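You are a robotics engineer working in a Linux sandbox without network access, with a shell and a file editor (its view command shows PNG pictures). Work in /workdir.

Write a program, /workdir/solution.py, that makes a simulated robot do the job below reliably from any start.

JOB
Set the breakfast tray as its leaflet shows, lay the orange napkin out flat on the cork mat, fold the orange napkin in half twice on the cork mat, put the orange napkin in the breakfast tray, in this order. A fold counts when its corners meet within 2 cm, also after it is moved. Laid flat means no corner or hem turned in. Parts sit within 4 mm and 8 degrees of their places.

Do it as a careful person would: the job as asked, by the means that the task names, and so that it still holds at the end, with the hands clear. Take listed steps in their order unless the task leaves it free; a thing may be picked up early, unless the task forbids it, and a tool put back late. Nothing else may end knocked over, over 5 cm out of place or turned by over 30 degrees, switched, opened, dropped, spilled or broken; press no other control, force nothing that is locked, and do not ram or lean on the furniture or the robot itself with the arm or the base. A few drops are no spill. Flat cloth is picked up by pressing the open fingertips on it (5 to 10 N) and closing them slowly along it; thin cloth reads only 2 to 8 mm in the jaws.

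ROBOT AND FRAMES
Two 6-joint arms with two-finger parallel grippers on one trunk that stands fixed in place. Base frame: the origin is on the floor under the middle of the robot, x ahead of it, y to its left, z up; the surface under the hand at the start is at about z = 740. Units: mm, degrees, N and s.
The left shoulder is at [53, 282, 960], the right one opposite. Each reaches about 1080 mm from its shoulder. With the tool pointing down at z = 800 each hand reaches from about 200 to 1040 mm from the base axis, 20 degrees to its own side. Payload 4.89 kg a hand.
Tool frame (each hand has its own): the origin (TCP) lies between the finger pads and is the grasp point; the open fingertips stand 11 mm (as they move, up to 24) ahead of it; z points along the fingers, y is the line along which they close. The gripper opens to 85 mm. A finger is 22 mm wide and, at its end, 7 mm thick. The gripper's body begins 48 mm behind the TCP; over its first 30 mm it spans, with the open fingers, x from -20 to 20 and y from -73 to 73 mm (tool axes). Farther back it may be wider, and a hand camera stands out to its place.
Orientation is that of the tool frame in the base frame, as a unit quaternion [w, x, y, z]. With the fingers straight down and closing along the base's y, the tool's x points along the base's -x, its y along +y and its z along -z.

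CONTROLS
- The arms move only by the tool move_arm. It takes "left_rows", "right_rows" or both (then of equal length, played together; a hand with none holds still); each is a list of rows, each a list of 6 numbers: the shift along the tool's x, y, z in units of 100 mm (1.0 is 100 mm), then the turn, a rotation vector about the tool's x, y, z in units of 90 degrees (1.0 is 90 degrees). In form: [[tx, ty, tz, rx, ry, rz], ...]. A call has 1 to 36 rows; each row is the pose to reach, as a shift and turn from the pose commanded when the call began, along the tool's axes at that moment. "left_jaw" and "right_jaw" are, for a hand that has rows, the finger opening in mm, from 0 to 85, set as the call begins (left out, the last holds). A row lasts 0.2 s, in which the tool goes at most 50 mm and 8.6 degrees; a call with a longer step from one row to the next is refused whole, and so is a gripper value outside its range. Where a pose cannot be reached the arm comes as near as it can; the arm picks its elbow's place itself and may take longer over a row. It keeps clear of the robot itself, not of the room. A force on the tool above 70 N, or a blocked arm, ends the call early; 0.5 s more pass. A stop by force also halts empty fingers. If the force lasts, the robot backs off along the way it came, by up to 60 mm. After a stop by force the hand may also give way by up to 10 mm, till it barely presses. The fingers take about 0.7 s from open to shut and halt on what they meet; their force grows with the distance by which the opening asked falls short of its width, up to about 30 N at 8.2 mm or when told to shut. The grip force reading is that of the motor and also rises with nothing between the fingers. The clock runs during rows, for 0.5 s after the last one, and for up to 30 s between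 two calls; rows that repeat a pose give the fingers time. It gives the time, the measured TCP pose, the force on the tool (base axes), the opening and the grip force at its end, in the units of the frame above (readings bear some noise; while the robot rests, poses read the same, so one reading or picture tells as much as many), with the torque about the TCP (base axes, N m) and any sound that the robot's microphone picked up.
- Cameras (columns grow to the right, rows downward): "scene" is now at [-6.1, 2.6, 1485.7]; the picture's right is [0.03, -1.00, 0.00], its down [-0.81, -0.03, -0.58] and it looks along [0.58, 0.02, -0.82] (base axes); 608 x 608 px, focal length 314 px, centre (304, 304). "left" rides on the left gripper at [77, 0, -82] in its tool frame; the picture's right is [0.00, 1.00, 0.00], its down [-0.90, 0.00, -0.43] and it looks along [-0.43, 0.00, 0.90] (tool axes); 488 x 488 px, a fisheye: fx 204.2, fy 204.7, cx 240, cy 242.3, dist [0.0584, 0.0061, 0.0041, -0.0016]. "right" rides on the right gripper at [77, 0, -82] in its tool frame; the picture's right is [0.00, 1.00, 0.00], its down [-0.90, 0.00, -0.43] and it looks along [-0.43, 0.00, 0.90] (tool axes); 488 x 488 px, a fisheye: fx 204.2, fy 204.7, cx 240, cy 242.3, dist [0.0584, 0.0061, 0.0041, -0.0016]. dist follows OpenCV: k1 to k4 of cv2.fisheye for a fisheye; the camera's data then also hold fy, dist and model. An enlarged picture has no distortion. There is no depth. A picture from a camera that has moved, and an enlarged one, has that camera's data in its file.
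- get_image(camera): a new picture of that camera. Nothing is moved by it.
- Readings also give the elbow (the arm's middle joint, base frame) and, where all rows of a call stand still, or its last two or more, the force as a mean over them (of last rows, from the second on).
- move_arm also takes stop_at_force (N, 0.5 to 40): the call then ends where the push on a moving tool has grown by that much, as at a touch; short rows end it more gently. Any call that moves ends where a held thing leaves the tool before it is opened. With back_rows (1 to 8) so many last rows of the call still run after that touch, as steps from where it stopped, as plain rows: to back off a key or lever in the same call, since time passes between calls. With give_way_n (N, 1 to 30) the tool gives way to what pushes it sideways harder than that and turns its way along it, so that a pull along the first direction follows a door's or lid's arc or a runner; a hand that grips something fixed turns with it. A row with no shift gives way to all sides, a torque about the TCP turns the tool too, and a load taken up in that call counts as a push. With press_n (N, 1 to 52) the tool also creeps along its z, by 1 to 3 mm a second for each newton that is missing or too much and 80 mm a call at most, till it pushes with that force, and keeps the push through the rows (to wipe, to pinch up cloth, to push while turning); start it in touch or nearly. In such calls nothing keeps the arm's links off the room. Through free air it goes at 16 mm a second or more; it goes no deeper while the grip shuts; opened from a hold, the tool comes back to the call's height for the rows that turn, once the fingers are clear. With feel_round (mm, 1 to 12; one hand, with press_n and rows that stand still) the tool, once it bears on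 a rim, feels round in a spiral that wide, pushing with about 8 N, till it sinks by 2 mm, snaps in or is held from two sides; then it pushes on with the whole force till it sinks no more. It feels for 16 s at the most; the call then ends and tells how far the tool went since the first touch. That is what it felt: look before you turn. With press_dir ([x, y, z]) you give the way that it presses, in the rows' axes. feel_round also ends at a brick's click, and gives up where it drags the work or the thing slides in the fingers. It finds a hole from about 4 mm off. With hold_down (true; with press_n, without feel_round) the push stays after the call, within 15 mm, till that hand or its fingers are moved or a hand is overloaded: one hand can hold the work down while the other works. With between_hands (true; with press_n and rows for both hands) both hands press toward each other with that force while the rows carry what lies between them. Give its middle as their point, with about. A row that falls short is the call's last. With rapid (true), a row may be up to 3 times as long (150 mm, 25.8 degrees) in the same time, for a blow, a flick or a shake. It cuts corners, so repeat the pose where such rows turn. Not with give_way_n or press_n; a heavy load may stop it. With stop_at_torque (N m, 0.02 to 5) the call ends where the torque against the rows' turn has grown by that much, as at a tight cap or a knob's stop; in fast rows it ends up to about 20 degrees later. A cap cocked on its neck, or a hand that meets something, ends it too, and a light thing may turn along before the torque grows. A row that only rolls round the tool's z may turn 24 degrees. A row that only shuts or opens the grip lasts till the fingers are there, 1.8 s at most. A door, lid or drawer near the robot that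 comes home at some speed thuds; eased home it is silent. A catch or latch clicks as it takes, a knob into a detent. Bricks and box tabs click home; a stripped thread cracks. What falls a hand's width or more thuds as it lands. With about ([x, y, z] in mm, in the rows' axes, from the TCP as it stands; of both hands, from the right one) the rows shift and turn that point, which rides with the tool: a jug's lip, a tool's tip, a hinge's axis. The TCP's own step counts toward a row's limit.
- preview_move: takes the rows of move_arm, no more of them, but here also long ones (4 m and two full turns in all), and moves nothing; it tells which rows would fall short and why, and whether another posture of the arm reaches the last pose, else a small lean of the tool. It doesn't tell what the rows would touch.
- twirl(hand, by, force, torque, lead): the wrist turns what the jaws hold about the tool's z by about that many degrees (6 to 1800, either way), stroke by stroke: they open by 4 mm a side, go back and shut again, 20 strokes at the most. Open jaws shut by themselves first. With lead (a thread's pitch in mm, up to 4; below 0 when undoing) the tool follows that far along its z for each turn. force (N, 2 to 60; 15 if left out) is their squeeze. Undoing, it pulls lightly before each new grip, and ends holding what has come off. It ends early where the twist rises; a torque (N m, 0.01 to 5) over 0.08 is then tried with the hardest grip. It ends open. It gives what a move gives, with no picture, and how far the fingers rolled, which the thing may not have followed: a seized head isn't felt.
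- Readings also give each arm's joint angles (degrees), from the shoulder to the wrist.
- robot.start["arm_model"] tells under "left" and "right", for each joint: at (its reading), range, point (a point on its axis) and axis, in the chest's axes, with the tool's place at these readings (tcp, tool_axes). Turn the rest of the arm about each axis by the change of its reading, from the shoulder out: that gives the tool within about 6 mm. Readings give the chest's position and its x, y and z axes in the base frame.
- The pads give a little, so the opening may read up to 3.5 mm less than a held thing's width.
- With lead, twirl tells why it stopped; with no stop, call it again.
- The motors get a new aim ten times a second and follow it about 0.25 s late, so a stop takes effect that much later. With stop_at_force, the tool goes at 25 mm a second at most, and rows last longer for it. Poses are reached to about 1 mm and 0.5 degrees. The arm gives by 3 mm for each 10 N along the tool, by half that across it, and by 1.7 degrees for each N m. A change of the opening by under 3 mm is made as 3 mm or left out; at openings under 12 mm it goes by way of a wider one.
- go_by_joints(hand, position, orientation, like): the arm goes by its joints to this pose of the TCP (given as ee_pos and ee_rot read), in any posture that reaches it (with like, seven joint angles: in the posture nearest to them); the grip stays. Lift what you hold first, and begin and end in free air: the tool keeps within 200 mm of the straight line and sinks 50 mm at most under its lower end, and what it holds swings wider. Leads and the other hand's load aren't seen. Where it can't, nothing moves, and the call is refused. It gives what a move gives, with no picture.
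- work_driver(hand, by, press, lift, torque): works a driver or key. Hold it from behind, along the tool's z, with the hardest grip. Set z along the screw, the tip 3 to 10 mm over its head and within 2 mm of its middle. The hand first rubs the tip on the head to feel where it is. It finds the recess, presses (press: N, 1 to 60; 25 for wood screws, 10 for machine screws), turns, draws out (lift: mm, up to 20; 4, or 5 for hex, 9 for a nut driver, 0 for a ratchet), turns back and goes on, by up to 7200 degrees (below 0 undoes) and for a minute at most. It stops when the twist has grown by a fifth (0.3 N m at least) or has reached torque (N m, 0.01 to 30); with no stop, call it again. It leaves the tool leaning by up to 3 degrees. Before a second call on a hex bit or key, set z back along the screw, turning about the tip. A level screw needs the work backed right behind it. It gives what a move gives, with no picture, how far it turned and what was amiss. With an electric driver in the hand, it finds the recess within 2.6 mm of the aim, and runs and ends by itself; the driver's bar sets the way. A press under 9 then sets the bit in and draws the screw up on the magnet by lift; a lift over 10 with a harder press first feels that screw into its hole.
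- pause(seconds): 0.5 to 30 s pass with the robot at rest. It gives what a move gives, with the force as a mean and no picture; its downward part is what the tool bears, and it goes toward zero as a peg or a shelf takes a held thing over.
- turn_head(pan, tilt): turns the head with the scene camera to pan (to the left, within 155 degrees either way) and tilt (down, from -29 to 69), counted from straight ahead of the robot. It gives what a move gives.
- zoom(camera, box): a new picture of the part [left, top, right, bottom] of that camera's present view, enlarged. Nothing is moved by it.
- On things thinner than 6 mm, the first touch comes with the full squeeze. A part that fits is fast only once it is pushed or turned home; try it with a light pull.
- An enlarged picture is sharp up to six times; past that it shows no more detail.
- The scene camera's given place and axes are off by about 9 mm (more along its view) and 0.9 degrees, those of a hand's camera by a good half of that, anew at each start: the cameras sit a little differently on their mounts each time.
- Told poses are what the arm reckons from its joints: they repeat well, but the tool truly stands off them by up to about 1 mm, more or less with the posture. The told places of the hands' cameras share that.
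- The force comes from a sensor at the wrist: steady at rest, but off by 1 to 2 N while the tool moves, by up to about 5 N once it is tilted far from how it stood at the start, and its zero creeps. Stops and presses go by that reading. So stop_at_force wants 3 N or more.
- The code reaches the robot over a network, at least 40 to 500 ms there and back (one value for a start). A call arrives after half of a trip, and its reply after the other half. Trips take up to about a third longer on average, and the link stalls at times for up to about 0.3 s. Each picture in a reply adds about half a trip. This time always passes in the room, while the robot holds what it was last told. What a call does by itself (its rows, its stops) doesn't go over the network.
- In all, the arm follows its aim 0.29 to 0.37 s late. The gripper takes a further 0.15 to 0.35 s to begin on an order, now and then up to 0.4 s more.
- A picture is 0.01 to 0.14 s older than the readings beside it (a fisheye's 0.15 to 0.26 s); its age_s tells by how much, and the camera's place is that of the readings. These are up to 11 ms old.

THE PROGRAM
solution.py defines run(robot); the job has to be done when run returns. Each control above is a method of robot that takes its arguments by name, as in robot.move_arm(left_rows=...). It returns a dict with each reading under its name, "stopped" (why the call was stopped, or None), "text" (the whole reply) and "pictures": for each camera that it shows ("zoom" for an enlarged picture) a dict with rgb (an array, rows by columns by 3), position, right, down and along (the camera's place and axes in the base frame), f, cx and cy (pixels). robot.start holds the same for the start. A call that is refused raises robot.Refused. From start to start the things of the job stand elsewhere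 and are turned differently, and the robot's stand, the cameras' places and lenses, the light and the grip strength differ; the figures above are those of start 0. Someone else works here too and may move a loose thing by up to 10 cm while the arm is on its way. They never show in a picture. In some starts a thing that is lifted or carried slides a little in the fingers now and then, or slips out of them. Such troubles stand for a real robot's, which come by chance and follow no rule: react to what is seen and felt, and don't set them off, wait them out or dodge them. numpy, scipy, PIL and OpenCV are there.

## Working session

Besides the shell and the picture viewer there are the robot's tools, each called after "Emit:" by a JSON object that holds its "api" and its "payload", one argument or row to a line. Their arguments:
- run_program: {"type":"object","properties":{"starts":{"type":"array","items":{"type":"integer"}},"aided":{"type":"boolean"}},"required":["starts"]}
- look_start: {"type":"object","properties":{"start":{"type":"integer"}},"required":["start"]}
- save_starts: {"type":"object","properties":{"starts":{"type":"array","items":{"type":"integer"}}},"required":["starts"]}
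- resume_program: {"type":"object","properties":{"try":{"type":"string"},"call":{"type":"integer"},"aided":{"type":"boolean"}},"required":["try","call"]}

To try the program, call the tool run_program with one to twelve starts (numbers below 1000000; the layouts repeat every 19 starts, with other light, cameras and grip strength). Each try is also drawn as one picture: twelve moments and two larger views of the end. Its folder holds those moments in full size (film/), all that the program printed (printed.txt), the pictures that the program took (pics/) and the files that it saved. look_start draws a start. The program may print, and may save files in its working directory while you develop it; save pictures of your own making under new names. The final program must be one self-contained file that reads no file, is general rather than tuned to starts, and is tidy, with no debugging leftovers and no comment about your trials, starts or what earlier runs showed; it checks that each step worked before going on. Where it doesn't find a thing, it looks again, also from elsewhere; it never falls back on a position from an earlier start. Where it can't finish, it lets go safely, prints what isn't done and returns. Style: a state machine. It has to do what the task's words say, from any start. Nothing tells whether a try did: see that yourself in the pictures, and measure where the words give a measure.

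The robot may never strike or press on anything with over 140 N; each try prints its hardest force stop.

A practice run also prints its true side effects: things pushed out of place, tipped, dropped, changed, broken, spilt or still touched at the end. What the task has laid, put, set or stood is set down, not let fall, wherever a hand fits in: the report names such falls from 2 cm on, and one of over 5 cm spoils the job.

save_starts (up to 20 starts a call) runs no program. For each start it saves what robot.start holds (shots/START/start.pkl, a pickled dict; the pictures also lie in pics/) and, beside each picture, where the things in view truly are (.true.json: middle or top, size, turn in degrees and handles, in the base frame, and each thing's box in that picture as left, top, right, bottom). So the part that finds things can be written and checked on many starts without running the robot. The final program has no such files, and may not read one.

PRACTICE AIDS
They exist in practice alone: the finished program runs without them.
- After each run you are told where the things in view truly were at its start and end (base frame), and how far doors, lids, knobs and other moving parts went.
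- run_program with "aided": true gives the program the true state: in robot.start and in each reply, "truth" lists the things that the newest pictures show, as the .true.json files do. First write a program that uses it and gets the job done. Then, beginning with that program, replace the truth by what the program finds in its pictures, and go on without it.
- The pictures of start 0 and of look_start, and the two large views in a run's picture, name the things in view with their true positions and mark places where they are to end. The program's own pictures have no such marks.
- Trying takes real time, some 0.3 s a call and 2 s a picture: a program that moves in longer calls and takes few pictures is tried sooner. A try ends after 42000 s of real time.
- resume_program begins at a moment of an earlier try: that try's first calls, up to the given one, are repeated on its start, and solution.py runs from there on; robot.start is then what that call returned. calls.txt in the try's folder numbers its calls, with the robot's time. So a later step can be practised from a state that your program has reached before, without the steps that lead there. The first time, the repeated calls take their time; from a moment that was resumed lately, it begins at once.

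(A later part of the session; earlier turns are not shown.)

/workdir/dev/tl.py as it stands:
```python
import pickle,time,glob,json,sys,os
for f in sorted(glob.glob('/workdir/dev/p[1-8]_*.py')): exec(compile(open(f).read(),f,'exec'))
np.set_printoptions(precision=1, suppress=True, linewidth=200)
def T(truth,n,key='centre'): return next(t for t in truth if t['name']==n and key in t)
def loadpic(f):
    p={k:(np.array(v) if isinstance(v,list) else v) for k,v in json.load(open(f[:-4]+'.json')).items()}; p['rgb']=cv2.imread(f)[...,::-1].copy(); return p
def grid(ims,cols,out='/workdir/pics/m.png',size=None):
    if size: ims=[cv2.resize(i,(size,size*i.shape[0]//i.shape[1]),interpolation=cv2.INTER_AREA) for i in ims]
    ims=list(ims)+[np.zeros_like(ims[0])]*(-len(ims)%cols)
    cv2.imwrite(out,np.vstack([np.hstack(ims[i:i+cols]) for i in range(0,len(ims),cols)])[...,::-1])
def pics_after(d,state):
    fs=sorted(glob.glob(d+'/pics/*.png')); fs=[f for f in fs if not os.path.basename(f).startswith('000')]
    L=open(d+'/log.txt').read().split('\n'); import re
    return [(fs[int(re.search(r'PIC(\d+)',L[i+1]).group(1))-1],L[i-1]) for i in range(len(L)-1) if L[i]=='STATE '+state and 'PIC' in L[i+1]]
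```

```bash
cd /workdir; cat dev/p7_napkin.py | head -420
```

```text
PINCH_OPENING = 52.0
PINCH_FORCE = 7.0

# depth: how far inside the cloth's outline the middle of the open fingers comes down.
# sweep: the inner finger stays put while the outer one sweeps all layers into the jaws.
Pinch = namedtuple("Pinch", "opening depth sweep")
ON_TOP = Pinch(42.0, 0.0, False)
ALL_LAYERS = Pinch(48.0, 19.5, True)

RIDGE = 16.0
EDGE_INSET = 8.0
CORNER_CLEARANCE = 65.0
LONGEST_HANG = 1.18 * NAPKIN_SIDE
RIGHTMOST = -165.0
TABLE_FRONT = -230.0
JUT = 24.0
# The second fold's way: (share of the span, height per span, share of the hand's first slant).
PAGE_TURN = ((0.03, 0.1, 1), (0.2, 0.29, 0.8), (0.5, 0.38, 0), (0.8, 0.23, -0.8), (0.95, 0.07, -0.8), (1, 0, -0.8))


def beside(edge, inset=EDGE_INSET):
    """The place, just inside an edge, for a pinch that closes along that edge."""
    return Corner(edge.tip + inset * heading(edge.inward), edge.inward + 90)


def turned_to(yaw, closing):
    """The hand's heading nearest to `yaw` at which its fingers close along the bearing `closing`."""
    return yaw + wrap(closing - 90.0 - yaw, 180.0)


def poised(hand, hold, opening, height):
    """The pose that has both fingertips at the same height above a hold."""
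    down = leaning(hand, hold, opening, level_tips=True)
    return within_reach(hand, Pose(down.p + 11 * abs(down.R[2, 0]) * UP - height * down.R[:, 2], down.R))


class ClothHandling(TraySetting):
    """The moves by which the hands watch, pinch, carry and lay the napkin."""

    def __init__(self, body):
        super().__init__(body)
        self.holds = {}

    def effort(self, tips):
        """How awkward it is to have the fingertips at {hand: place}."""
        cost = sum(strain(hand, tip) ** 2 / 50 + 0.01 * norm(tip - shoulder(hand)) for hand, tip in tips.items())
        if len(tips) == 2:
            outward = bearing(sum(unit(tip - shoulder(hand)) for hand, tip in tips.items()))
            cost += 4 * (wrap(bearing(tips["left"] - tips["right"]) - outward - 90) / 45) ** 8
        return cost

    def share_out(self, items, place=lambda item: item):
        """Gives one or two items to the hands that reach their places best."""
        options = [dict(zip(hands, items)) for hands in itertools.permutations(SIDE, len(items))]
        return min(options, key=lambda option: self.effort({hand: place(option[hand]) for hand in option}))

    def best_hand(self, *places):
        return min((hand for hand in SIDE if hand not in self.holds),
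                   key=lambda hand: sum(self.effort({hand: place}) for place in places))

    def approach(self, goals, jaws):
        """Brings hands to their goals, once an idle hand is out of their way."""
        idle = {hand: self.parking(hand) for hand in SIDE if hand not in goals and hand not in self.holds}
        goals = {**idle, **goals}

        def one_by_one():
            return all([self.body.travel({hand: goal}, HOVER_Z, settle=2) for hand, goal in goals.items()])

        return self.body.travel(goals, HOVER_Z, jaws=jaws, settle=2) or one_by_one() or one_by_one()

    def watch(self, around, half):
        """The napkin as a free hand sees it from above, or None."""
        hand = self.best_hand(around)
        eye = around + sum(60 * unit(around - hold.tip) for hold in self.holds.values())
        self.approach({hand: camera_over(hand, at_height(eye, TABLE_Z + 1.2 * half), bearing(eye - shoulder(hand)))}, 85)
        return find_cloth(self.body.zoom(hand, circle(around, half)), around, 1.3 * half)

    def surface(self, point):
        return at_height(point, MAT_Z if self.mat.outside_by(point) < 0
                         else TRAY_FLOOR_Z if self.tray.outside_by(point) < 0 else TABLE_Z)

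    def pinch(self, corners, kind=ON_TOP):
        """Pinches the cloth at {hand: corner}; tells whether every hand has got it."""
        body, opening = self.body, kind.opening
        sweep = kind.sweep * opening / 2

        def hold(hand, further=0.0):
            corner = corners[hand]
            easy = bearing(corner.tip - shoulder(hand))
            partner = {**self.holds, **corners}.get(OTHER[hand])
            if partner and (len(corners) == 2 or norm(partner.tip - corner.tip) < 180):
                easy += 0.7 * wrap(bearing(partner.tip - corner.tip) - easy)
            tip = self.surface(corner.tip + (kind.depth + further) * heading(corner.inward))
            return Hold(tip, turned_to(easy, corner.inward))

        def pose(hand, height):
            place, turn = poised(hand, hold(hand), opening, height)
            outer_finger_down = spin(heading(corners[hand].inward - 90), 1.5 * kind.sweep)
            return Pose(place, outer_finger_down @ turn)

        if not (self.approach({hand: pose(hand, 45) for hand in corners}, opening)
                and body.move({hand: [pose(hand, 5)] for hand in corners}, speed=120)):
            return False
        body.stay(corners, 3, press_n=PINCH_FORCE)
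        step = {hand: sweep / 3 * heading(corner.inward) for hand, corner in corners.items()}
        for share in (2 / 3, 1 / 3) if kind.sweep else (1 / 3,):
            body.nudge(step, 3, share * opening, press_n=PINCH_FORCE)
        body.nudge(step, 3, 0)
        self.holds.update({hand: hold(hand, sweep) for hand in corners})
        return self.gripping()

    def gripping(self):
        return all(self.body.opening(hand) > 0.4 for hand in self.holds)

    def carry(self, stages, speed=200.0):
        """Takes the holding hands through [{hand: hold}]; tells whether they still have the cloth."""
        paths = {hand: [] for hand in self.holds}
        for stage in stages:
            count = 1 + int(max(max(norm(stage[hand].tip - hold.tip) / (speed * ROW_SECONDS),
                                    norm(np.subtract(stage[hand][1:], hold[1:])) / ROW_TURN)
                                for hand, hold in self.holds.items()))
            for hand, hold in self.holds.items():
                steps = zip(*(np.linspace(now, then, count + 1) for now, then in zip(hold, stage[hand])))
                paths[hand] += [leaning(hand, Hold(*step)) for step in steps][1:]
            self.holds = dict(stage)
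        for _ in range(3):
            if self.body.move(paths, speed=245):
                return self.gripping()
            if not (self.body.felt_slip() and self.gripping()):
                break
            done = np.argmin(sum(norm([pose.p - self.body.pose(hand).p for pose in paths[hand]]) for hand in paths))
            paths = {hand: path[done:] for hand, path in paths.items()}
        return False

    def lifted(self, height):
        return {hand: hold._replace(tip=at_height(hold.tip, MAT_Z + height)) for hand, hold in self.holds.items()}

    def release(self, hands=SIDE):
        """Opens hands and lifts them off; the last ones to carry the cloth set it down first."""
        body = self.body
        hands = [hand for hand in hands if self.holds.pop(hand, None)]
        drops = {hand: MAT_Z + 50 - body.pose(hand).p[2] for hand in hands if body.opening(hand) > 0.4}
        if not self.holds and any(drop < -10 for drop in drops.values()):
            body.move({hand: [within_reach(hand, body.shifted(hand, drop * UP))] for hand, drop in drops.items()}, 150)
        if hands:
            body.stay(hands, 2, jaws=PINCH_OPENING)
            body.move({hand: [body.raised(hand, HOVER_Z - 50)] for hand in hands}, speed=100)

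    def abreast(self, middle, way, width):
        """The places of the holding hands on either side of `middle`, across the bearing `way`."""
        if len(self.holds) == 1:
            return dict.fromkeys(self.holds, middle)
        return self.share_out([middle + side * width / 2 * heading(way + 90.0) for side in (-1, 1)])

    def lay_effort(self, tail, way, width, length, drag):
        ends = self.abreast(tail + length * heading(way), way, width)
        starts = {hand: tip + (length + 15) * UP - (length + drag) * heading(way) for hand, tip in ends.items()}
        local = self.mat.local(np.array([*ends.values(), *starts.values()]))
        astray = np.maximum(np.maximum((-195, RIGHTMOST) - local, local - (210, 400)), 0)
        return self.effort(ends) + self.effort(starts) / 2 + np.sum(astray ** 2) / 10

    def plan_lay(self, width, length, drag, worker, turns):
        """Where to leave the cloth's tail for the worker hand, and which way to draw it."""
        def cost(option):
            tail, way = option
            ends = self.abreast(tail + length * heading(way), way, width)
            tails = tail + np.outer((-30, 110), heading(way))
            widest = self.mat.local(tail + 0.5 * length * heading(way))
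            return (self.lay_effort(tail, way, width, length, drag)
                    + 3 * self.effort({**ends, worker: (tail + ends.get(worker, tail)) / 2})
                    + 0.05 * norm(tail - self.mat.centre)
                    + 5 * np.maximum(self.mat.outside_by(tails), 0).sum() + np.sum(np.minimum(widest + 50, 0) ** 2) / 5)

        spots = itertools.product(range(-120, 151, 30), repeat=2)
        return min(((self.mat.point(*spot, MAT_Z), self.mat.yaw + turn)
                    for spot in spots for turn in turns), key=cost)

    def tauten(self):
        """Draws the hands apart till they feel the cloth between them; tells how much width that gained."""
        apart = unit(self.holds["left"].tip - self.holds["right"].tip)

        def wider(by):
            return {hand: hold._replace(tip=hold.tip + by / 2 * SIDE[hand] * apart) for hand, hold in self.holds.items()}

        def span():
            return (self.body.fingertips("left") - self.body.fingertips("right")) @ apart

        before = span()
        self.body.move({hand: [leaning(hand, hold)] for hand, hold in wider(130).items()}, speed=10, stop_at_force=3.5)
        gain = span() - before - 5
        self.holds = wider(gain)
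        return gain

    def lay(self, tail, way, width, length, drag, slack=False, flap=0.0):
        """Lets the held cloth hang free, then draws it along `way` while lowering it.

        A flap that hangs in front of the hands is kept off the table till the end.
        """
        def stages(*path):
            return [{hand: self.holds[hand]._replace(tip=tail + ahead * heading(way) + width / 2 * side + height * UP,
                                                     yaw=yaws[hand])
                     for hand, side in sides.items()} for ahead, height in path]

        head = tail + length * heading(way)
        sides = {hand: unit(tip - head) for hand, tip in self.abreast(head, way, width).items()}
        if len(sides) == 1:
            yaws = {hand: turned_to(bearing(head - shoulder(hand)), way) for hand in sides}
        else:
            turn = wrap(bearing(sides["left"]) - bearing(self.holds["left"].tip - self.holds["right"].tip))
            yaws = {hand: hold.yaw + turn for hand, hold in self.holds.items()}
        hanging, touching = (-drag, length + 20), (55 - drag, length - 25)
        if not (self.carry([self.lifted(0.7 * length)]) and self.carry(stages(hanging) * 5)):
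            return False
        if slack:
            width += self.tauten()
            rightmost = self.mat.local(head + width / 2 * sides["right"])[1]
            tail = tail + max(RIGHTMOST - rightmost, 0) * self.mat.left
        return (self.carry(stages(hanging, hanging, touching, (length + 35 - drag, 25 + flap)), 130)
                and self.carry(stages((length - 15, 15 + flap), (length, 6), (length, 6)), 80))


class NapkinSpreading(ClothHandling):
    """States that lay the napkin out flat on the mat. They pinch clear of its corners, which would stay creased."""

    def __init__(self, body):
        super().__init__(body)
        self.cloth = self.expected = self.tail = self.worker = self.length = None

    def find_napkin(self):
        tries = self.attempt("find the napkin", 8)
        self.steps_done = 1
        self.release()
        cloth = self.watch(self.mat.point(0, (280, 0, -300, 450)[tries % 4], MAT_Z), 300)
        if cloth is None:
            return self.find_napkin
        self.expected = cloth.centre
        return self.inspect_napkin

    def near_sides(self):
        return self.cloth.sides_by_hem(self.mat.yaw + 180, CORNER_CLEARANCE)

    def inspect_napkin(self):
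        self.attempt("lay the napkin out flat", 30)
        self.steps_done = 1
        self.release()
        self.cloth = cloth = self.watch(self.expected, 250)
        if cloth is None:
            return self.find_napkin
        self.expected, moved = cloth.centre, norm(cloth.centre - self.expected)
        if moved > 80:
            return self.inspect_napkin
        whole = (NAPKIN_SIDE - 15, NAPKIN_SIDE + 15)
        if cloth.measures(whole, whole, 14):
            return self.fold_once if self.mat.outside_by(cloth.outline).max() < -3 else self.slide_back
        if self.near_sides():
            return self.take_sides
        if cloth.area < 0.35 * NAPKIN_SIDE ** 2 or not cloth.corners():
            return self.take_heap
        self.tail = min(cloth.corners(), key=lambda tail: 2 * abs(tail.angle - 90) - norm(tail.tip - cloth.centre))
        return self.take_edge

    def regroup(self):
        """Goes on with a hand that still has the napkin, if there is one."""
        holders = [hand for hand in self.holds if self.body.opening(hand) > 0.4]
        self.release(set(SIDE) - set(holders[:1]))
        self.approach({}, 85)
        self.length = LONGEST_HANG
        return self.draw_out if holders else self.inspect_napkin

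    def take_heap(self):
        self.length = 0.9 * NAPKIN_SIDE
        hand = self.best_hand(self.cloth.centre)
        middle = Corner(self.cloth.centre, bearing(self.cloth.centre - shoulder(hand)) + 90)
        return self.draw_out if self.pinch({hand: middle}) else self.inspect_napkin

    def draw_out(self):
        """Hangs the napkin from one hand and lays it out long; a corner ends up as its tail."""
        (holder,), (self.worker,) = self.holds, set(SIDE) - set(self.holds)
        tail, way = self.plan_lay(0, self.length, 140, self.worker, range(0, 360, 15))
        self.expected = tail + 0.55 * self.length * heading(way)
        self.cloth = self.lay(tail, way, 0, self.length, 140) and self.watch(tail + 100 * heading(way), 200)
        if self.cloth:
            reach = norm(self.holds[holder].tip - self.cloth.outline).max()
            if reach < 0.91 * NAPKIN_SIDE:
                self.release()
            if reach < NAPKIN_SIDE / 2:
                self.cloth = self.watch(self.cloth.centre, 200)
        if not self.cloth:
            return self.inspect_napkin
        self.tail = self.cloth.farthest_corner(-heading(way))
        return self.take_edge

    def take_edge(self):
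        """Pinches the straighter of the two edges that meet at the tail; a tight bundle is taken nearer its tip."""
        self.attempt("get hold of an edge of the napkin", 24)
        self.length = LONGEST_HANG
        self.worker = self.best_hand(self.tail.tip, self.mat.point(0, 300))
        clearance = CORNER_CLEARANCE if self.cloth.area > 0.22 * NAPKIN_SIDE ** 2 else CORNER_CLEARANCE / 2
        edges = [self.cloth.along_from(self.tail, way * clearance) for way in (-1, 1)]
        edge, other = sorted(edges, key=lambda edge: abs(edge.angle - 180) - norm(edge.tip - self.tail.tip)
                             - 0.1 * edge.tip @ self.mat.ahead + 50 * (abs(self.mat.outside_by(edge.tip)) < 30))
        if not self.pinch({self.worker: beside(edge, 13)}):
            return self.regroup
        if (edge.tip - other.tip) @ self.mat.ahead > 0:
            self.worker = OTHER[self.worker]
        return self.lay_across if len(self.holds) == 2 else self.draw_out

    def lay_across(self):
        """Stretches the napkin between both hands, and lays it down with its tail toward the robot."""
        width, length = norm(level(self.holds["left"].tip - self.holds["right"].tip)) - 20, 0.8 * NAPKIN_SIDE
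        tail, way = self.plan_lay(width, length, 70, self.worker, range(-45, 46, 15))
        if not self.lay(tail, way, width, length, 70, slack=True):
            return self.regroup
        self.expected = (self.holds["left"].tip + self.holds["right"].tip - length * heading(way)) / 2 - 6 * UP
        self.release([self.worker])
        self.cloth = self.watch(self.expected, 230)
        if not self.cloth or self.near_sides():
            return self.inspect_napkin
        self.tail = self.cloth.farthest_corner(-heading(way - 25 * SIDE[self.worker]))
        return self.take_next_edge

    def take_next_edge(self):
        """Moves the free hand on to the edge on its own side of the tail; now and then it starts afresh."""
        if self.attempt("work along the napkin's edges", 32) % 4 == 3:
            return self.regroup
        hand, self.worker = self.worker, OTHER[self.worker]
        edge = self.cloth.along_from(self.tail, -SIDE[hand] * CORNER_CLEARANCE)
        return self.lay_across if self.pinch({hand: beside(edge, 10)}) else self.regroup

    def take_sides(self):
        grips = self.share_out([beside(edge) for edge in self.near_sides()], lambda grip: grip.tip)
        return self.spread if self.pinch(grips) else self.inspect_napkin

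    def spread(self):
        """Lays the napkin toward the robot, so that the flap in front of the hands unfolds over the table's edge."""
        length = NAPKIN_SIDE - CORNER_CLEARANCE - RIDGE
        width = norm(self.holds["left"].tip - self.holds["right"].tip) - 8
        tail = self.mat.point(TABLE_FRONT - 25 + length, 0, MAT_Z)
        self.expected = self.mat.point(-80, 0, MAT_Z)
        if not self.lay(tail, self.mat.yaw + 180, width, length, 90, slack=True, flap=40):
            return self.regroup
        self.release(self.share_out([self.mat.point(100, 0, MAT_Z)]))
        self.cloth = self.watch(self.expected, 220)
        if not self.cloth or self.cloth.area < 0.5 * NAPKIN_SIDE ** 2:
            return self.regroup
        self.release()
        return self.slide_back

    def slide_back(self):
        """Presses on the napkin near its far hem, and slides it to the middle of the mat."""
        body = self.body
        hem = self.cloth.side_facing(self.mat.ahead)
        start, end = hem.tip - 40 * self.mat.ahead, self.mat.point(NAPKIN_SIDE / 2 - 40, 0, MAT_Z)
        hand = self.best_hand(start, end)
        hold = Hold(start, self.mat.yaw)
        last = poised(hand, hold._replace(tip=end), 85, 3)
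        first = Pose(last.p + start - end, last.R)
        if self.approach({hand: Pose(first.p + 40 * UP, first.R)}, 85) and body.move({hand: [first]}, 120):
            body.stay([hand], 2, press_n=4)
            body.nudge({hand: end - start}, 16, press_n=4)
            body.nudge({hand: 30 * UP}, 2)
        self.expected = self.mat.point(0, 0, MAT_Z)
        return self.inspect_napkin


class NapkinServing(NapkinSpreading):
    """States that fold the napkin and put it in the tray."""

    def __init__(self, body):
        super().__init__(body)
        # From the hems to the first fold, and from the second fold to the corners.
        self.across = self.along = None

    def edge_hold(self, left):
        """The hand and the slanted hold that can grip cloth by its faces where it juts over the table's edge."""
        tip = self.mat.point(TABLE_FRONT - 5, left, TABLE_Z + 1)
        hand = self.best_hand(self.mat.point(200, left))
        yaw = turned_to(bearing(tip - shoulder(hand)), self.mat.yaw)
        return hand, Hold(tip, yaw, wrap(self.mat.yaw - yaw) / 2)

    def plan_strip(self, width):
        """How to lay the first fold: if the arms allow, with one end jutting over the table's edge."""
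        half, mat = NAPKIN_SIDE / 2, self.mat

        def laying(middle, way):
            return middle - half / 2 * heading(way), way, width, half - RIDGE, 70

        def cost(option):
            middle, way = option
            margin = mat.outside_by(Slab((half, NAPKIN_SIDE, 0), *middle[:2], way).vertices()).max()
            return (self.lay_effort(*laying(middle, way)) + 3 * self.effort({"right": middle})
                    + 100 * max(margin + 25, 0) + 60 * heading(way) @ mat.left)

        for left in sorted(range(-60, 81, 10), key=lambda left: abs(left - 20)):
            middle = mat.point(TABLE_FRONT - JUT + half, left, MAT_Z)
            if clear_of_trunk(leaning(*self.edge_hold(left))) and strain("left", middle + half * mat.ahead) < 100:
                return laying(middle, mat.yaw - 90)
        spots = itertools.product(range(-90, 91, 15), repeat=2)
        return laying(*min(((mat.point(*spot, MAT_Z), mat.yaw + turn)
                            for spot in spots for turn in range(0, 360, 15)), key=cost))

    def fold_once(self):
        """Pinches up both ends of the fold line, and lays the two hanging halves down on each other."""
        self.steps_done = 2
        middles, half = [beside(middle) for middle in self.cloth.middles()], NAPKIN_SIDE / 2
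        edges = min((self.share_out(line, lambda edge: edge.tip) for line in (middles[0::2], middles[1::2])),
                    key=lambda edges: self.effort({hand: edge.tip for hand, edge in edges.items()}))
        tail, way, *_ = laying = self.plan_strip(norm(edges["left"].tip - edges["right"].tip))
        self.across, self.expected = heading(way), tail + half / 2 * heading(way)
        ends = self.abreast(self.expected, way, NAPKIN_SIDE)
        self.along = unit(ends["left"] - ends["right"])
        if self.pinch(edges) and not self.lay(*laying):
            return self.regroup
        self.release()
        self.cloth = self.watch(self.expected, 210)
        if not (self.cloth and self.cloth.measures((half - 11, half + 11), (NAPKIN_SIDE - 14, NAPKIN_SIDE + 18), 14)):
            return self.inspect_napkin
        return self.grip_end if self.mat.local(self.strip_end(-1).tip)[0] < TABLE_FRONT - 10 else self.pinch_end
```

```bash
cd /workdir; sed -n 420,520p dev/p7_napkin.py; cat dev/p9_main.py; cat dev/e7.py; cat dev/e9.py; cat dev/t9.py
```

```text
    def strip_end(self, sign):
        corner = self.cloth.corner_facing(sign * self.along - self.across)
        return self.cloth.edge_near(corner + 60 * self.across, bearing(-sign * self.along))

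    def grip_end(self):
        """Slips a finger under the end that juts over the table's edge, and grips both layers flat."""
        hand, hold = self.edge_hold(self.mat.local(self.strip_end(-1).tip)[1])
        above, *way_in = (leaning(hand, hold._replace(tip=hold.tip - back * self.along + up * UP))
                          for back, up in ((0, 60), (14, 20), (14, 0), (0, 0)))
        if not (self.approach({hand: above}, 50) and self.body.move({hand: way_in}, 80, settle=1)):
            return self.inspect_napkin
        self.body.stay([hand], jaws=0)
        self.holds[hand] = hold
        return self.fold_twice if self.gripping() else self.inspect_napkin

    def pinch_end(self):
        """Sweeps up an end that lies on the mat."""
        end = self.strip_end(-1)
        hand = self.best_hand(end.tip, self.strip_end(1).tip)
        return self.fold_twice if self.pinch({hand: end}, ALL_LAYERS) else self.inspect_napkin

    def fold_twice(self):
        """Turns the held end of the strip over onto the other end."""
        (hand, (start, yaw, slant)), = self.holds.items()
        first, last = self.strip_end(-1).tip, self.strip_end(1).tip
        span = level(first + last - 2 * start)
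        self.carry([{hand: Hold(at_height(start + share * span, MAT_Z + 12 + rise * norm(span)), yaw, tilt * slant)}
                    for share, rise, tilt in PAGE_TURN], 100)
        if slant:
            self.body.stay([hand], jaws=20)
            self.body.nudge({hand: 25 * (self.along + UP)}, 3)
        self.release()
        self.expected = last - NAPKIN_SIDE / 4 * self.along
        self.cloth = self.watch(self.expected, 160)
        return self.check_tray if self.is_square() else self.inspect_napkin

    def is_square(self):
        side = (NAPKIN_SIDE / 2 - 12, NAPKIN_SIDE / 2 + 14)
        return self.cloth is not None and self.cloth.measures(side, side, 16)

    def check_tray(self):
        """Makes sure where the tray stands now."""
        self.attempt("find the tray again", 3)
        self.steps_done = 3
        self.approach({"right": camera_over("right", self.tray.point(-30, 30, 1050), self.tray.yaw)}, 85)
        rough = find_slab(self.body.look("right"), TRAY_SIZE, self.tray.centre, self.tray.yaw)
        view = self.body.zoom("right", circle(self.tray.centre, 250))
        tray, seen = max((refine_slab(view, guess) for guess in (self.tray, rough) if guess), key=lambda fit: fit[1])
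        if seen < 0.3:
            return self.check_tray
        self.tray = tray
        return self.serve

    def serve(self):
        """Draws the folded napkin by its closed corner, low over the rim and into the tray."""
        self.attempt("put the napkin in the tray", 6)
        corner = self.cloth.corner_facing(self.across - self.along)
        way, goal, lead = bearing(corner - self.cloth.centre), self.tray.point(0, 40, TRAY_FLOOR_Z), 62.0
        if self.pinch({"right": Corner(corner, way + 180)}, ALL_LAYERS):
            stages = [self.lifted(20)]
            tip, yaw, _ = self.holds["right"]
            while norm(goal - tip + lead * heading(way)) > 110 and len(stages) < 25:
                turn = np.clip(wrap(bearing(goal - tip) - way), -20, 20)
                way, yaw = way + turn, yaw + turn
                tip = at_height(tip + 30 * heading(way), MAT_Z + 45)
                stages.append({"right": Hold(tip, yaw)})
            stages += [{"right": Hold(goal + share * lead * heading(way) + height * UP, yaw)}
                       for share, height in ((0.3, 35), (1, 10))][len(stages) == 1:]
            self.carry(stages, 80)
            way += wrap(yaw_of(self.body.pose("right")) - yaw)
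            self.across, self.along = heading(way + 45), heading(way + 135)
            self.expected = at_height(self.body.fingertips("right") - lead * heading(way), TRAY_FLOOR_Z)
        self.release()
        return self.check_served

    def check_served(self):
        self.cloth = self.watch(self.expected, 160)
        if not self.is_square():
            return self.inspect_napkin
        if self.tray.outside_by(self.cloth.outline).max() > 0:
            return self.serve
        self.steps_done = 4
        return None

    def stand_clear(self):
        """Sets down whatever the hands hold, and takes them away from the work."""
        self.release()
        if self.holding():
            self.start_over()
        self.approach({}, 85)


def run(robot):
    job = NapkinServing(Body(robot))
    state = job.find_mat
    try:
        while state:
            state = state()
    except (Stuck, robot.Refused) as trouble:
        print(f"Stopped: {trouble}. Not done: {', '.join(STEPS[job.steps_done:])}.")
    job.stand_clear()
_c=ClothHandling.carry
def _carry(job,st,*a,**k):
    if STATE[0]=='fold_twice':
        for part in (st[:2],st[2:4],st[4:]):
            snap(job,list(job.holds.values())[0].tip,130); r=_c(job,part,*a,**k)
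    else: r=_c(job,st,*a,**k)
    if STATE[0] in('fold_twice','serve'): snap(job,list(job.holds.values())[0].tip,150)
    return r
ClothHandling.carry=_carry
def run(robot):
    spy,job=resumed(robot); job.expected=job.mat.point(0,0,MAT_Z); job.cloth=job.watch(job.expected,250); report(job,'start')
    drive(job,job.fold_once,until=('inspect_napkin','regroup'))

def run(robot):
    global ALL_LAYERS
    spy=Spy(robot); job=NapkinServing(Body(spy))
    k=int(round(sum(robot.start['left_ee_pos'])*10))%3; op=(32.,40.,52.)[k]; LOG('VARIANT',op)
    _f=job.fold_twice
    def fold_twice():
        global ALL_LAYERS
        old=ALL_LAYERS; ALL_LAYERS=Pinch(op,op/2-4.5,True); r=_f(); ALL_LAYERS=old; return r
    job.fold_twice=fold_twice
    s=drive(job,job.find_mat,real=62*60)
    s=drive(job,s,until=('take_heap','take_edge','take_next_edge','draw_out'),real=80*60)
    LOG('END',job.steps_done); print('steps',job.steps_done); job.stand_clear()
exec(open('/workdir/dev/tl.py').read())
class Fake:
    def __init__(s):
        s.P={h:Pose(vec(600,300*SIDE[h],1050),tool_down(0)) for h in SIDE}; s.o=dict.fromkeys(SIDE,85.); s.start=s.read(); s.bad=0; s.lean=0
    def read(s):
        r={'head pan, tilt':[0,0],'stopped':None}
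        for h,p in s.P.items():
            r[h+'_ee_pos']=p.p; r[h+'_ee_rot']=np.roll(Rotation.from_matrix(p.R).as_quat(),1); r[h+'_opening']=s.o[h]; r[h+'_gripper_force']=20
        return r
    def move_arm(s,**k):
        for h in SIDE:
            if h+'_rows' in k:
                p=last=s.P[h]
                for r in np.array(k[h+'_rows']):
                    q=Pose(p.p+p.R@r[:3]*100,p.R@Rotation.from_rotvec(r[3:]*np.pi/2).as_matrix())
                    assert norm(q.p-last.p)<50.01 and turn_between(q,last)<8.6
                    s.bad+=not reaches(h,q); last=q; s.lean=max(s.lean,np.degrees(np.arccos(min(1,-q.R[2,2]))))
                s.P[h]=q
                if h+'_jaw' in k: s.o[h]=max(2,k[h+'_jaw'])
        return s.read()
def rect(c,a,b,yaw): return Cloth(np.array([Slab((1,1,1),c[0],c[1],yaw).point(i*a/2,j*b/2,MAT_Z) for i,j in ((1,1),(-1,1),(-1,-1),(1,-1))]))
for m in ((463,125,0),(613,-25,0),(713,125,0),(813,175,0),(663,-486,-45)):
    f=Fake(); j=NapkinServing(Body(f)); j.mat=Slab(MAT_SIZE,*m); j.tray=Slab(TRAY_SIZE,*j.mat.point(25,-385)[:2],m[2]); j.facing=.7*m[2]; print(m)
    _lay=j.lay
    def lay(*a,**k): print(' [',j.mat.local(a[0]).round(),a[1]-m[2],end=']'); return _lay(*a,**k)
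    j.lay=lay; _w=j.watch
    class V: pass
    j.body.zoom=lambda *a:None
    shape=[None]
    def find_cloth(v,c,h): return shape[0](c)
    j.cloth=rect(j.mat.point(0,300),150,150,0); last=[0]
    def way(): return wayv[0]
    wayv=[0]
    def lay2(*a,**k): wayv[0]=a[1]; return lay(*a,**k)
    j.lay=lay2
    sq=lambda c:rect(c,292,292,m[2])
    for st,w in (('take_heap',0),('draw_out',lambda c:rect(c,130,130,way()+45)),('take_edge',0),('draw_out',lambda c:rect(c,150,150,way()+45)),('take_edge',0),
        ('lay_across',lambda c:rect(c,170,170,way()+45)),('take_next_edge',0),('lay_across',lambda c:rect(c,220,292,way())),('inspect_napkin',lambda c:rect(c,220,292,way())),('take_sides',0),
        ('spread',lambda c:rect(j.mat.point(-140,0),180,292,m[2])),('slide_back',0),('inspect_napkin',sq),('fold_once',lambda c:rect(c,150,292,way())),('NEXT',0),('fold_twice',lambda c:rect(c,146,146,way())),('serve',0),('check_served',lambda c:rect(c,146,146,m[2]))):
        shape[0]=w; f.bad=f.lean=0; t0=time.time(); print(' ',st[-6:],end=''); n=(n if st=='NEXT' else getattr(j,st))(); print('>'+n.__name__[:5] if st=='fold_once' else '',end=''); print('','BAD%d'%f.bad if f.bad else '','lean%d'%f.lean if f.lean>1 else '','%.0fs'%(time.time()-t0) if time.time()-t0>1 else '',end=';')
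    print()
```

```bash
cd /workdir; cat dev/p1_base.py dev/p5_body.py
```

```text
"""Sets the breakfast tray, then spreads, folds and serves the napkin.

Lengths are in mm, angles in degrees, and places in the robot's base frame.
"""
import itertools
from collections import Counter, namedtuple

import cv2
import numpy as np
from scipy.optimize import least_squares
from scipy.spatial.transform import Rotation

UP = np.array([0.0, 0.0, 1.0])
SIDE = {"left": 1, "right": -1}
OTHER = {"left": "right", "right": "left"}

TABLE_Z = 740.0
MAT_SIZE = (380.0, 380.0, 3.0)
TRAY_SIZE = (240.0, 330.0, 24.0)
MAT_Z = TABLE_Z + MAT_SIZE[2]
TRAY_FLOOR_Z = TABLE_Z + 6.0
TRAY_RIM_Z = TABLE_Z + TRAY_SIZE[2]

Pose = namedtuple("Pose", "p R")
# tip: where the fingertips are; slant: how far the fingers point to the left of the heading `yaw`.
Hold = namedtuple("Hold", "tip yaw slant", defaults=(0.0,))


# ---------------------------------------------------------------- geometry

def vec(*values):
    return np.array(values, float)


def norm(v):
    return np.linalg.norm(v, axis=-1)


def unit(v):
    return v / np.maximum(norm(v), 1e-9)[..., None]


def at_height(p, z):
    return vec(p[0], p[1], z)


def level(v):
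    return at_height(v, 0.0)


def heading(angle):
    a = np.radians(angle)
    return np.stack([np.cos(a), np.sin(a), np.zeros_like(a)], -1)


def bearing(v):
    return np.degrees(np.arctan2(v[..., 1], v[..., 0]))


def wrap(angle, period=360.0):
    return (angle + period / 2) % period - period / 2


def spin(axis, angle):
    return Rotation.from_rotvec(unit(axis) * np.radians(angle)).as_matrix()


def tool_down(yaw, tilt=0.0):
    """Fingers down, or tilted toward the heading `yaw`; they close across it, with the camera behind."""
    return Rotation.from_euler("ZY", (yaw, 180.0 - tilt), degrees=True).as_matrix()


def circle(centre, radius, count=24):
    return centre + radius * heading(np.arange(count) * 360.0 / count)


class Slab:
    """A box that lies on the table; `ahead` and `left` are its own axes."""

    def __init__(self, size, x, y, yaw):
        self.size, self.place, self.yaw = size, vec(x, y, yaw), yaw
        self.centre = vec(x, y, TABLE_Z)
        self.ahead, self.left = heading(yaw), heading(yaw + 90.0)

    def point(self, ahead, left, z=TABLE_Z):
        return at_height(self.centre + ahead * self.ahead + left * self.left, z)

    def local(self, points):
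        return (points - self.centre) @ np.column_stack([self.ahead, self.left])

    def outside_by(self, points):
        return (np.abs(self.local(points)) - vec(*self.size[:2]) / 2).max(-1)

    def vertices(self):
        a, b, h = self.size
        return np.array([self.point(i * a / 2, j * b / 2, TABLE_Z + k * h)
                         for i in (-1, 1) for j in (-1, 1) for k in (0, 1)])


# ----------------------------------------------------------------- cameras

class View:
    """A picture with its camera; `error` (shift, turn) corrects the camera's told place."""

    def __init__(self, picture, error=(0.0,) * 6):
        self.picture, self.rgb = picture, picture["rgb"]
        told = np.column_stack([picture["right"], picture["down"], picture["along"]])
        self.position = picture["position"] + told @ error[:3]
        self.axes = told @ Rotation.from_rotvec(np.radians(error[3:])).as_matrix()
        self.focal = vec(picture["f"], picture.get("fy", picture["f"]))
        self.middle = vec(picture["cx"], picture["cy"])
        self.dist = picture.get("dist")

    def _bent(self, angle):
        return angle * np.polyval(np.r_[self.dist[::-1], 1.0], angle ** 2)

    def project(self, points):
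        q = (points - self.position) @ self.axes
        if self.dist is None:
            return self.middle + self.focal * q[..., :2] / np.maximum(q[..., 2:], 1.0)
        angle = np.arctan2(norm(q[..., :2]), q[..., 2])
        return self.middle + self.focal * unit(q[..., :2]) * self._bent(angle)[..., None]

    def slopes(self, pixels):
        q = (pixels - self.middle) / self.focal
        if self.dist is None:
            return q
        angles = np.linspace(0.0, 1.5, 300)
        return unit(q) * np.tan(np.interp(norm(q), self._bent(angles), angles))[..., None]

    def on_plane(self, pixels, z):
        rays = self.slopes(pixels) @ self.axes[:, :2].T + self.axes[:, 2]
        return self.position + rays * ((z - self.position[2]) / rays[..., 2:])

    def pixels_per_mm(self, z):
        """The scale, in the picture's middle, of things at this height."""
        return self.focal[0] * self.axes[2, 2] / (z - self.position[2])

    def holds(self, pixels, margin=2):
        return np.all((pixels >= margin) & (pixels < len(self.rgb) - margin), -1)

    def shows(self, points, margin=2):
        return self.holds(self.project(points), margin)

    def sample(self, image, points):
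        return sample(image, self.project(points))

    def zoom_box(self, points):
        """The square of this view whose enlargement frames the points most tightly."""
        size = len(self.rgb)
        wanted = self.slopes(np.clip(self.project(points), 1, size - 1))
        centres = np.arange(8, size, 6)
        x, y, half = (g.ravel() for g in np.meshgrid(centres, centres, np.arange(20, size // 2, 5)))
        fits = (np.minimum(x, y) >= half) & (np.maximum(x, y) + half <= size)
        boxes = np.column_stack([x - half, y - half, x + half, y + half])[fits]
        corners = self.slopes(boxes[:, [[0, 1], [2, 1], [0, 3], [2, 3]]])
        low, high = corners.min(1), corners.max(1)
        centre, span = (low + high) / 2, (high - low).max(1) / 2
        needed = np.maximum(wanted.max(0) - centre, centre - wanted.min(0)).max(1)
        return boxes[np.argmin(span + 20 * np.maximum(needed - span, 0))].tolist()


def sample(image, pixels):
    grid = np.float32(pixels if pixels.ndim == 3 else pixels[None])
    values = cv2.remap(image, grid[..., 0], grid[..., 1], cv2.INTER_LINEAR)
    return values if pixels.ndim == 3 else values[0]


class Plan:
    """A square grid on a level plane, to look at a picture from straight above."""

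    def __init__(self, centre, half, step=1.0):
        self.origin, self.step = centre - vec(half, half, 0), step
        cells = np.arange(int(2 * half / step) + 1)
        self.points = self.point(np.stack(np.meshgrid(cells, cells), -1))

    def point(self, cells):
        return self.origin + self.step * (np.asarray(cells, float) @ np.eye(2, 3))


# ------------------------------------------------------------------- robot

ROW_SECONDS = 0.2
ROW_TURN = 8.0
CALL_ROWS = 36
TRAVEL_SPEED = 230.0
JOINT_RANGE = vec((-165, 165), (-90, 107), (16, 152), (-60, 268), (25, 155), (-170, 170))


def shoulder(hand):
    return vec(60.0, 420.0 * SIDE[hand], 960.0)


def tip_length(opening):
    """How far the fingertips stand ahead of the TCP."""
    return np.sqrt(57.15 ** 2 - (opening / 2 - 5.8) ** 2) - 32.8


def joint_angles(hand, pose):
    """The arm's angles for a pose with the elbow up, or None beyond its reach."""
    upper, fore, offset, knuckle, tool = 425.0, 392.0, 134.0, 100.0, 242.0
    x, z = pose.R[:, 0], pose.R[:, 2]
    wrist = pose.p - tool * z - shoulder(hand)
    if norm(wrist[:2]) < offset + 5:
        return None
    swing = bearing(wrist) + SIDE[hand] * np.degrees(np.arcsin(offset / norm(wrist[:2])))
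    out, hinge = heading(swing), heading(swing + 90.0)
    link = unit(np.cross(z, hinge))
    joint = wrist - knuckle * link
    bend = ((joint @ out) ** 2 + joint[2] ** 2 - upper ** 2 - fore ** 2) / (2 * upper * fore)
    if abs(bend) > 1:
        return None
    elbow = np.arccos(bend)
    lift = np.arctan2(joint @ out, joint[2]) - np.arctan2(fore * np.sin(elbow), upper + fore * bend)
    pitch = lift + elbow + np.arctan2(link[2], link @ out)
    roll = SIDE[hand] * np.arctan2(np.cross(link, x) @ z, -link @ x)
    return np.r_[-SIDE[hand] * swing, np.degrees([lift, elbow, pitch, np.arccos(z @ hinge), roll])]


def reaches(hand, pose):
    angles = joint_angles(hand, pose)
    return angles is not None and bool(np.all((angles > JOINT_RANGE[:, 0]) & (angles < JOINT_RANGE[:, 1])))


def clear_of_trunk(pose):
    wrist = level(pose.p - 242.0 * pose.R[:, 2])
    return norm(wrist) > 190 and all(norm(wrist - vec(53, 282 * side, 0)) > 225 for side in SIDE.values())


def within_reach(hand, pose):
    """The pose, shifted toward a comfortable distance from the shoulder as far as needed."""
    easy = at_height(shoulder(hand) + 550 * unit(level(pose.p - shoulder(hand))), pose.p[2])
    shifted = (Pose(pose.p + share * (easy - pose.p), pose.R) for share in np.linspace(0, 1, 60))
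    return next((option for option in shifted if reaches(hand, option)), pose)


def strain(hand, tip):
    """How far a place for the fingertips lies outside the hand's easy reach."""
    arm = tip + 250 * UP - shoulder(hand)
    return max(0.0, norm(arm) - 860, 340 - norm(level(arm)))


def leaning(hand, hold, opening=0.0, level_tips=False):
    """The most upright pose that brings the fingertips to `hold`."""
    outward = bearing(hold.tip - shoulder(hand))
    yaw = np.clip(hold.yaw, *(outward + 10 * SIDE[hand] + vec(-158, 158)))
    if level_tips:
        outward += wrap(yaw - outward, 180.0)
    wanted = spin(heading(yaw), hold.slant) @ tool_down(yaw)
    turns = (spin(heading(outward - 90), lean) @ wanted for lean in sorted(range(-34, 76, 2), key=abs))
    poses = [Pose(hold.tip - tip_length(opening) * R[:, 2], R) for R in turns]
    return next((pose for pose in poses if reaches(hand, pose)), None) or within_reach(hand, poses[37])


def between(a, b, share):
    turn = Rotation.from_matrix(a.R.T @ b.R).as_rotvec()
    return Pose(a.p + share * (b.p - a.p), a.R @ Rotation.from_rotvec(share * turn).as_matrix())


def turn_between(a, b):
    return np.degrees(Rotation.from_matrix(a.R.T @ b.R).magnitude())


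def yaw_of(pose):
    return bearing(pose.R[:, 1]) - 90.0


class Body:
    """The robot's arms and cameras, in base-frame poses."""

    def __init__(self, robot):
        self.robot, self.readings = robot, robot.start
        self.errors = {camera: np.zeros(6) for camera in ("scene", *SIDE)}
        self.full_views = {}

    def pose(self, hand):
        w, x, y, z = self.readings[hand + "_ee_rot"]
        return Pose(vec(*self.readings[hand + "_ee_pos"]), Rotation.from_quat([x, y, z, w]).as_matrix())

    def opening(self, hand):
        return self.readings[hand + "_opening"]

    def force(self, hand):
        return vec(*self.readings[hand + "_ft_force"])

    def felt_slip(self):
        return "left the tool" in (self.readings["stopped"] or "")

    def fingertips(self, hand):
        pose = self.pose(hand)
        return pose.p + tip_length(self.opening(hand)) * pose.R[:, 2]

    def shifted(self, hand, shift):
        pose = self.pose(hand)
        return Pose(pose.p + shift, pose.R)

    def raised(self, hand, z):
        return within_reach(hand, self.shifted(hand, max(z - self.pose(hand).p[2], 0) * UP))

    def _call(self, rows, jaws, **options):
        for hand in rows:
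            options[hand + "_rows"] = np.asarray(rows[hand]).tolist()
            if jaws is not None:
                options[hand + "_jaw"] = float(jaws)
        self.readings = self.robot.move_arm(**options)
        return self.readings["stopped"] is None

    def nudge(self, shifts, rows=1, jaws=None, **options):
        """Shifts hands by {hand: vector} from where they were last told to be."""
        ends = {hand: np.r_[shift @ self.pose(hand).R / 100, 0, 0, 0] for hand, shift in shifts.items()}
        return self._call({hand: np.linspace(0, end, rows + 1)[1:] for hand, end in ends.items()}, jaws, **options)

    def stay(self, hands, rows=1, jaws=None, **options):
        return self.nudge(dict.fromkeys(hands, np.zeros(3)), rows, jaws, **options)

    def move(self, paths, speed=TRAVEL_SPEED, jaws=None, settle=0, **options):
        """Takes hands through {hand: [poses]} in step with each other; tells whether they arrived."""
        steps = [{hand: self.pose(hand) for hand in paths}]
        for k in range(max(map(len, paths.values()))):
            legs = {hand: (steps[-1][hand], path[min(k, len(path) - 1)]) for hand, path in paths.items()}
            count = max(max(norm(b.p - a.p) / (speed * ROW_SECONDS), turn_between(a, b) / ROW_TURN)
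                        for a, b in legs.values())
            steps += [{hand: between(*leg, share) for hand, leg in legs.items()}
                      for share in np.linspace(0, 1, int(count) + 2)[1:]]
        steps = steps[1:] + steps[-1:] * settle
        while steps:
            rows = {hand: self._rows(hand, [step[hand] for step in steps[:CALL_ROWS]]) for hand in paths}
            count = min(map(len, rows.values()))
            if not self._call({hand: rows[hand][:count] for hand in paths}, jaws, **options):
                return False
            if any(norm(self.pose(hand).p - aim.p) > 12 for hand, aim in steps[count - 1].items()):
                return False
            steps, jaws = steps[count - 1:] if count < len(steps) else [], None
        return True

    def _rows(self, hand, poses):
        """The poses as rows, up to where their turn nears half a revolution."""
        now = self.pose(hand)
        rows = (np.r_[(pose.p - now.p) @ now.R / 100, Rotation.from_matrix(now.R.T @ pose.R).as_rotvec() * 2 / np.pi]
                for pose in poses)
        return list(itertools.takewhile(lambda row: norm(row[3:]) < 1.9, rows))

    def route(self, hand, goal, height):
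        """A way to `goal` that stays above `height` and turns the wrist through its middle."""
        start = self.raised(hand, height)
        over = within_reach(hand, Pose(at_height(goal.p, max(height, goal.p[2])), goal.R))
        middle = (start.p + over.p) / 2
        outward = bearing(middle - shoulder(hand)) + 12 * SIDE[hand]
        yaws = [wrap(yaw_of(pose) - outward) for pose in (start, over)]
        halfway = (Pose(middle, tool_down(outward + np.mean(yaws))) if abs(yaws[0] - yaws[1]) > 150
                   else between(start, over, 0.5))
        return [start, within_reach(hand, halfway), over, goal]

    def travel(self, goals, height, **options):
        return self.move({hand: self.route(hand, goal, height) for hand, goal in goals.items()}, **options)

    def turn_head(self, pan, tilt):
        self.readings = self.robot.turn_head(pan=float(pan), tilt=float(tilt))
        self.full_views.pop("scene", None)

    def look(self, camera):
        picture = self.robot.get_image(camera=camera)["pictures"][camera]
        self.full_views[camera] = picture, self.pose(camera) if camera in SIDE else None
        return View(picture, self.errors[camera])

    def zoom(self, camera, points):
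        """An enlarged view that frames the points."""
        if camera not in self.full_views:
            self.look(camera)
        picture, then = self.full_views[camera]
        if then is not None:
            now = self.pose(camera)
            points = then.p + (points - now.p) @ now.R @ then.R.T
        box = View(picture, self.errors[camera]).zoom_box(points)
        return View(self.robot.zoom(camera=camera, box=box)["pictures"]["zoom"], self.errors[camera])


def camera_over(hand, point, yaw):
    """The pose, at the point's height, that puts the hand's camera straight above the point."""
    return within_reach(hand, Pose(point + 77.0 * heading(yaw), tool_down(yaw)))
```

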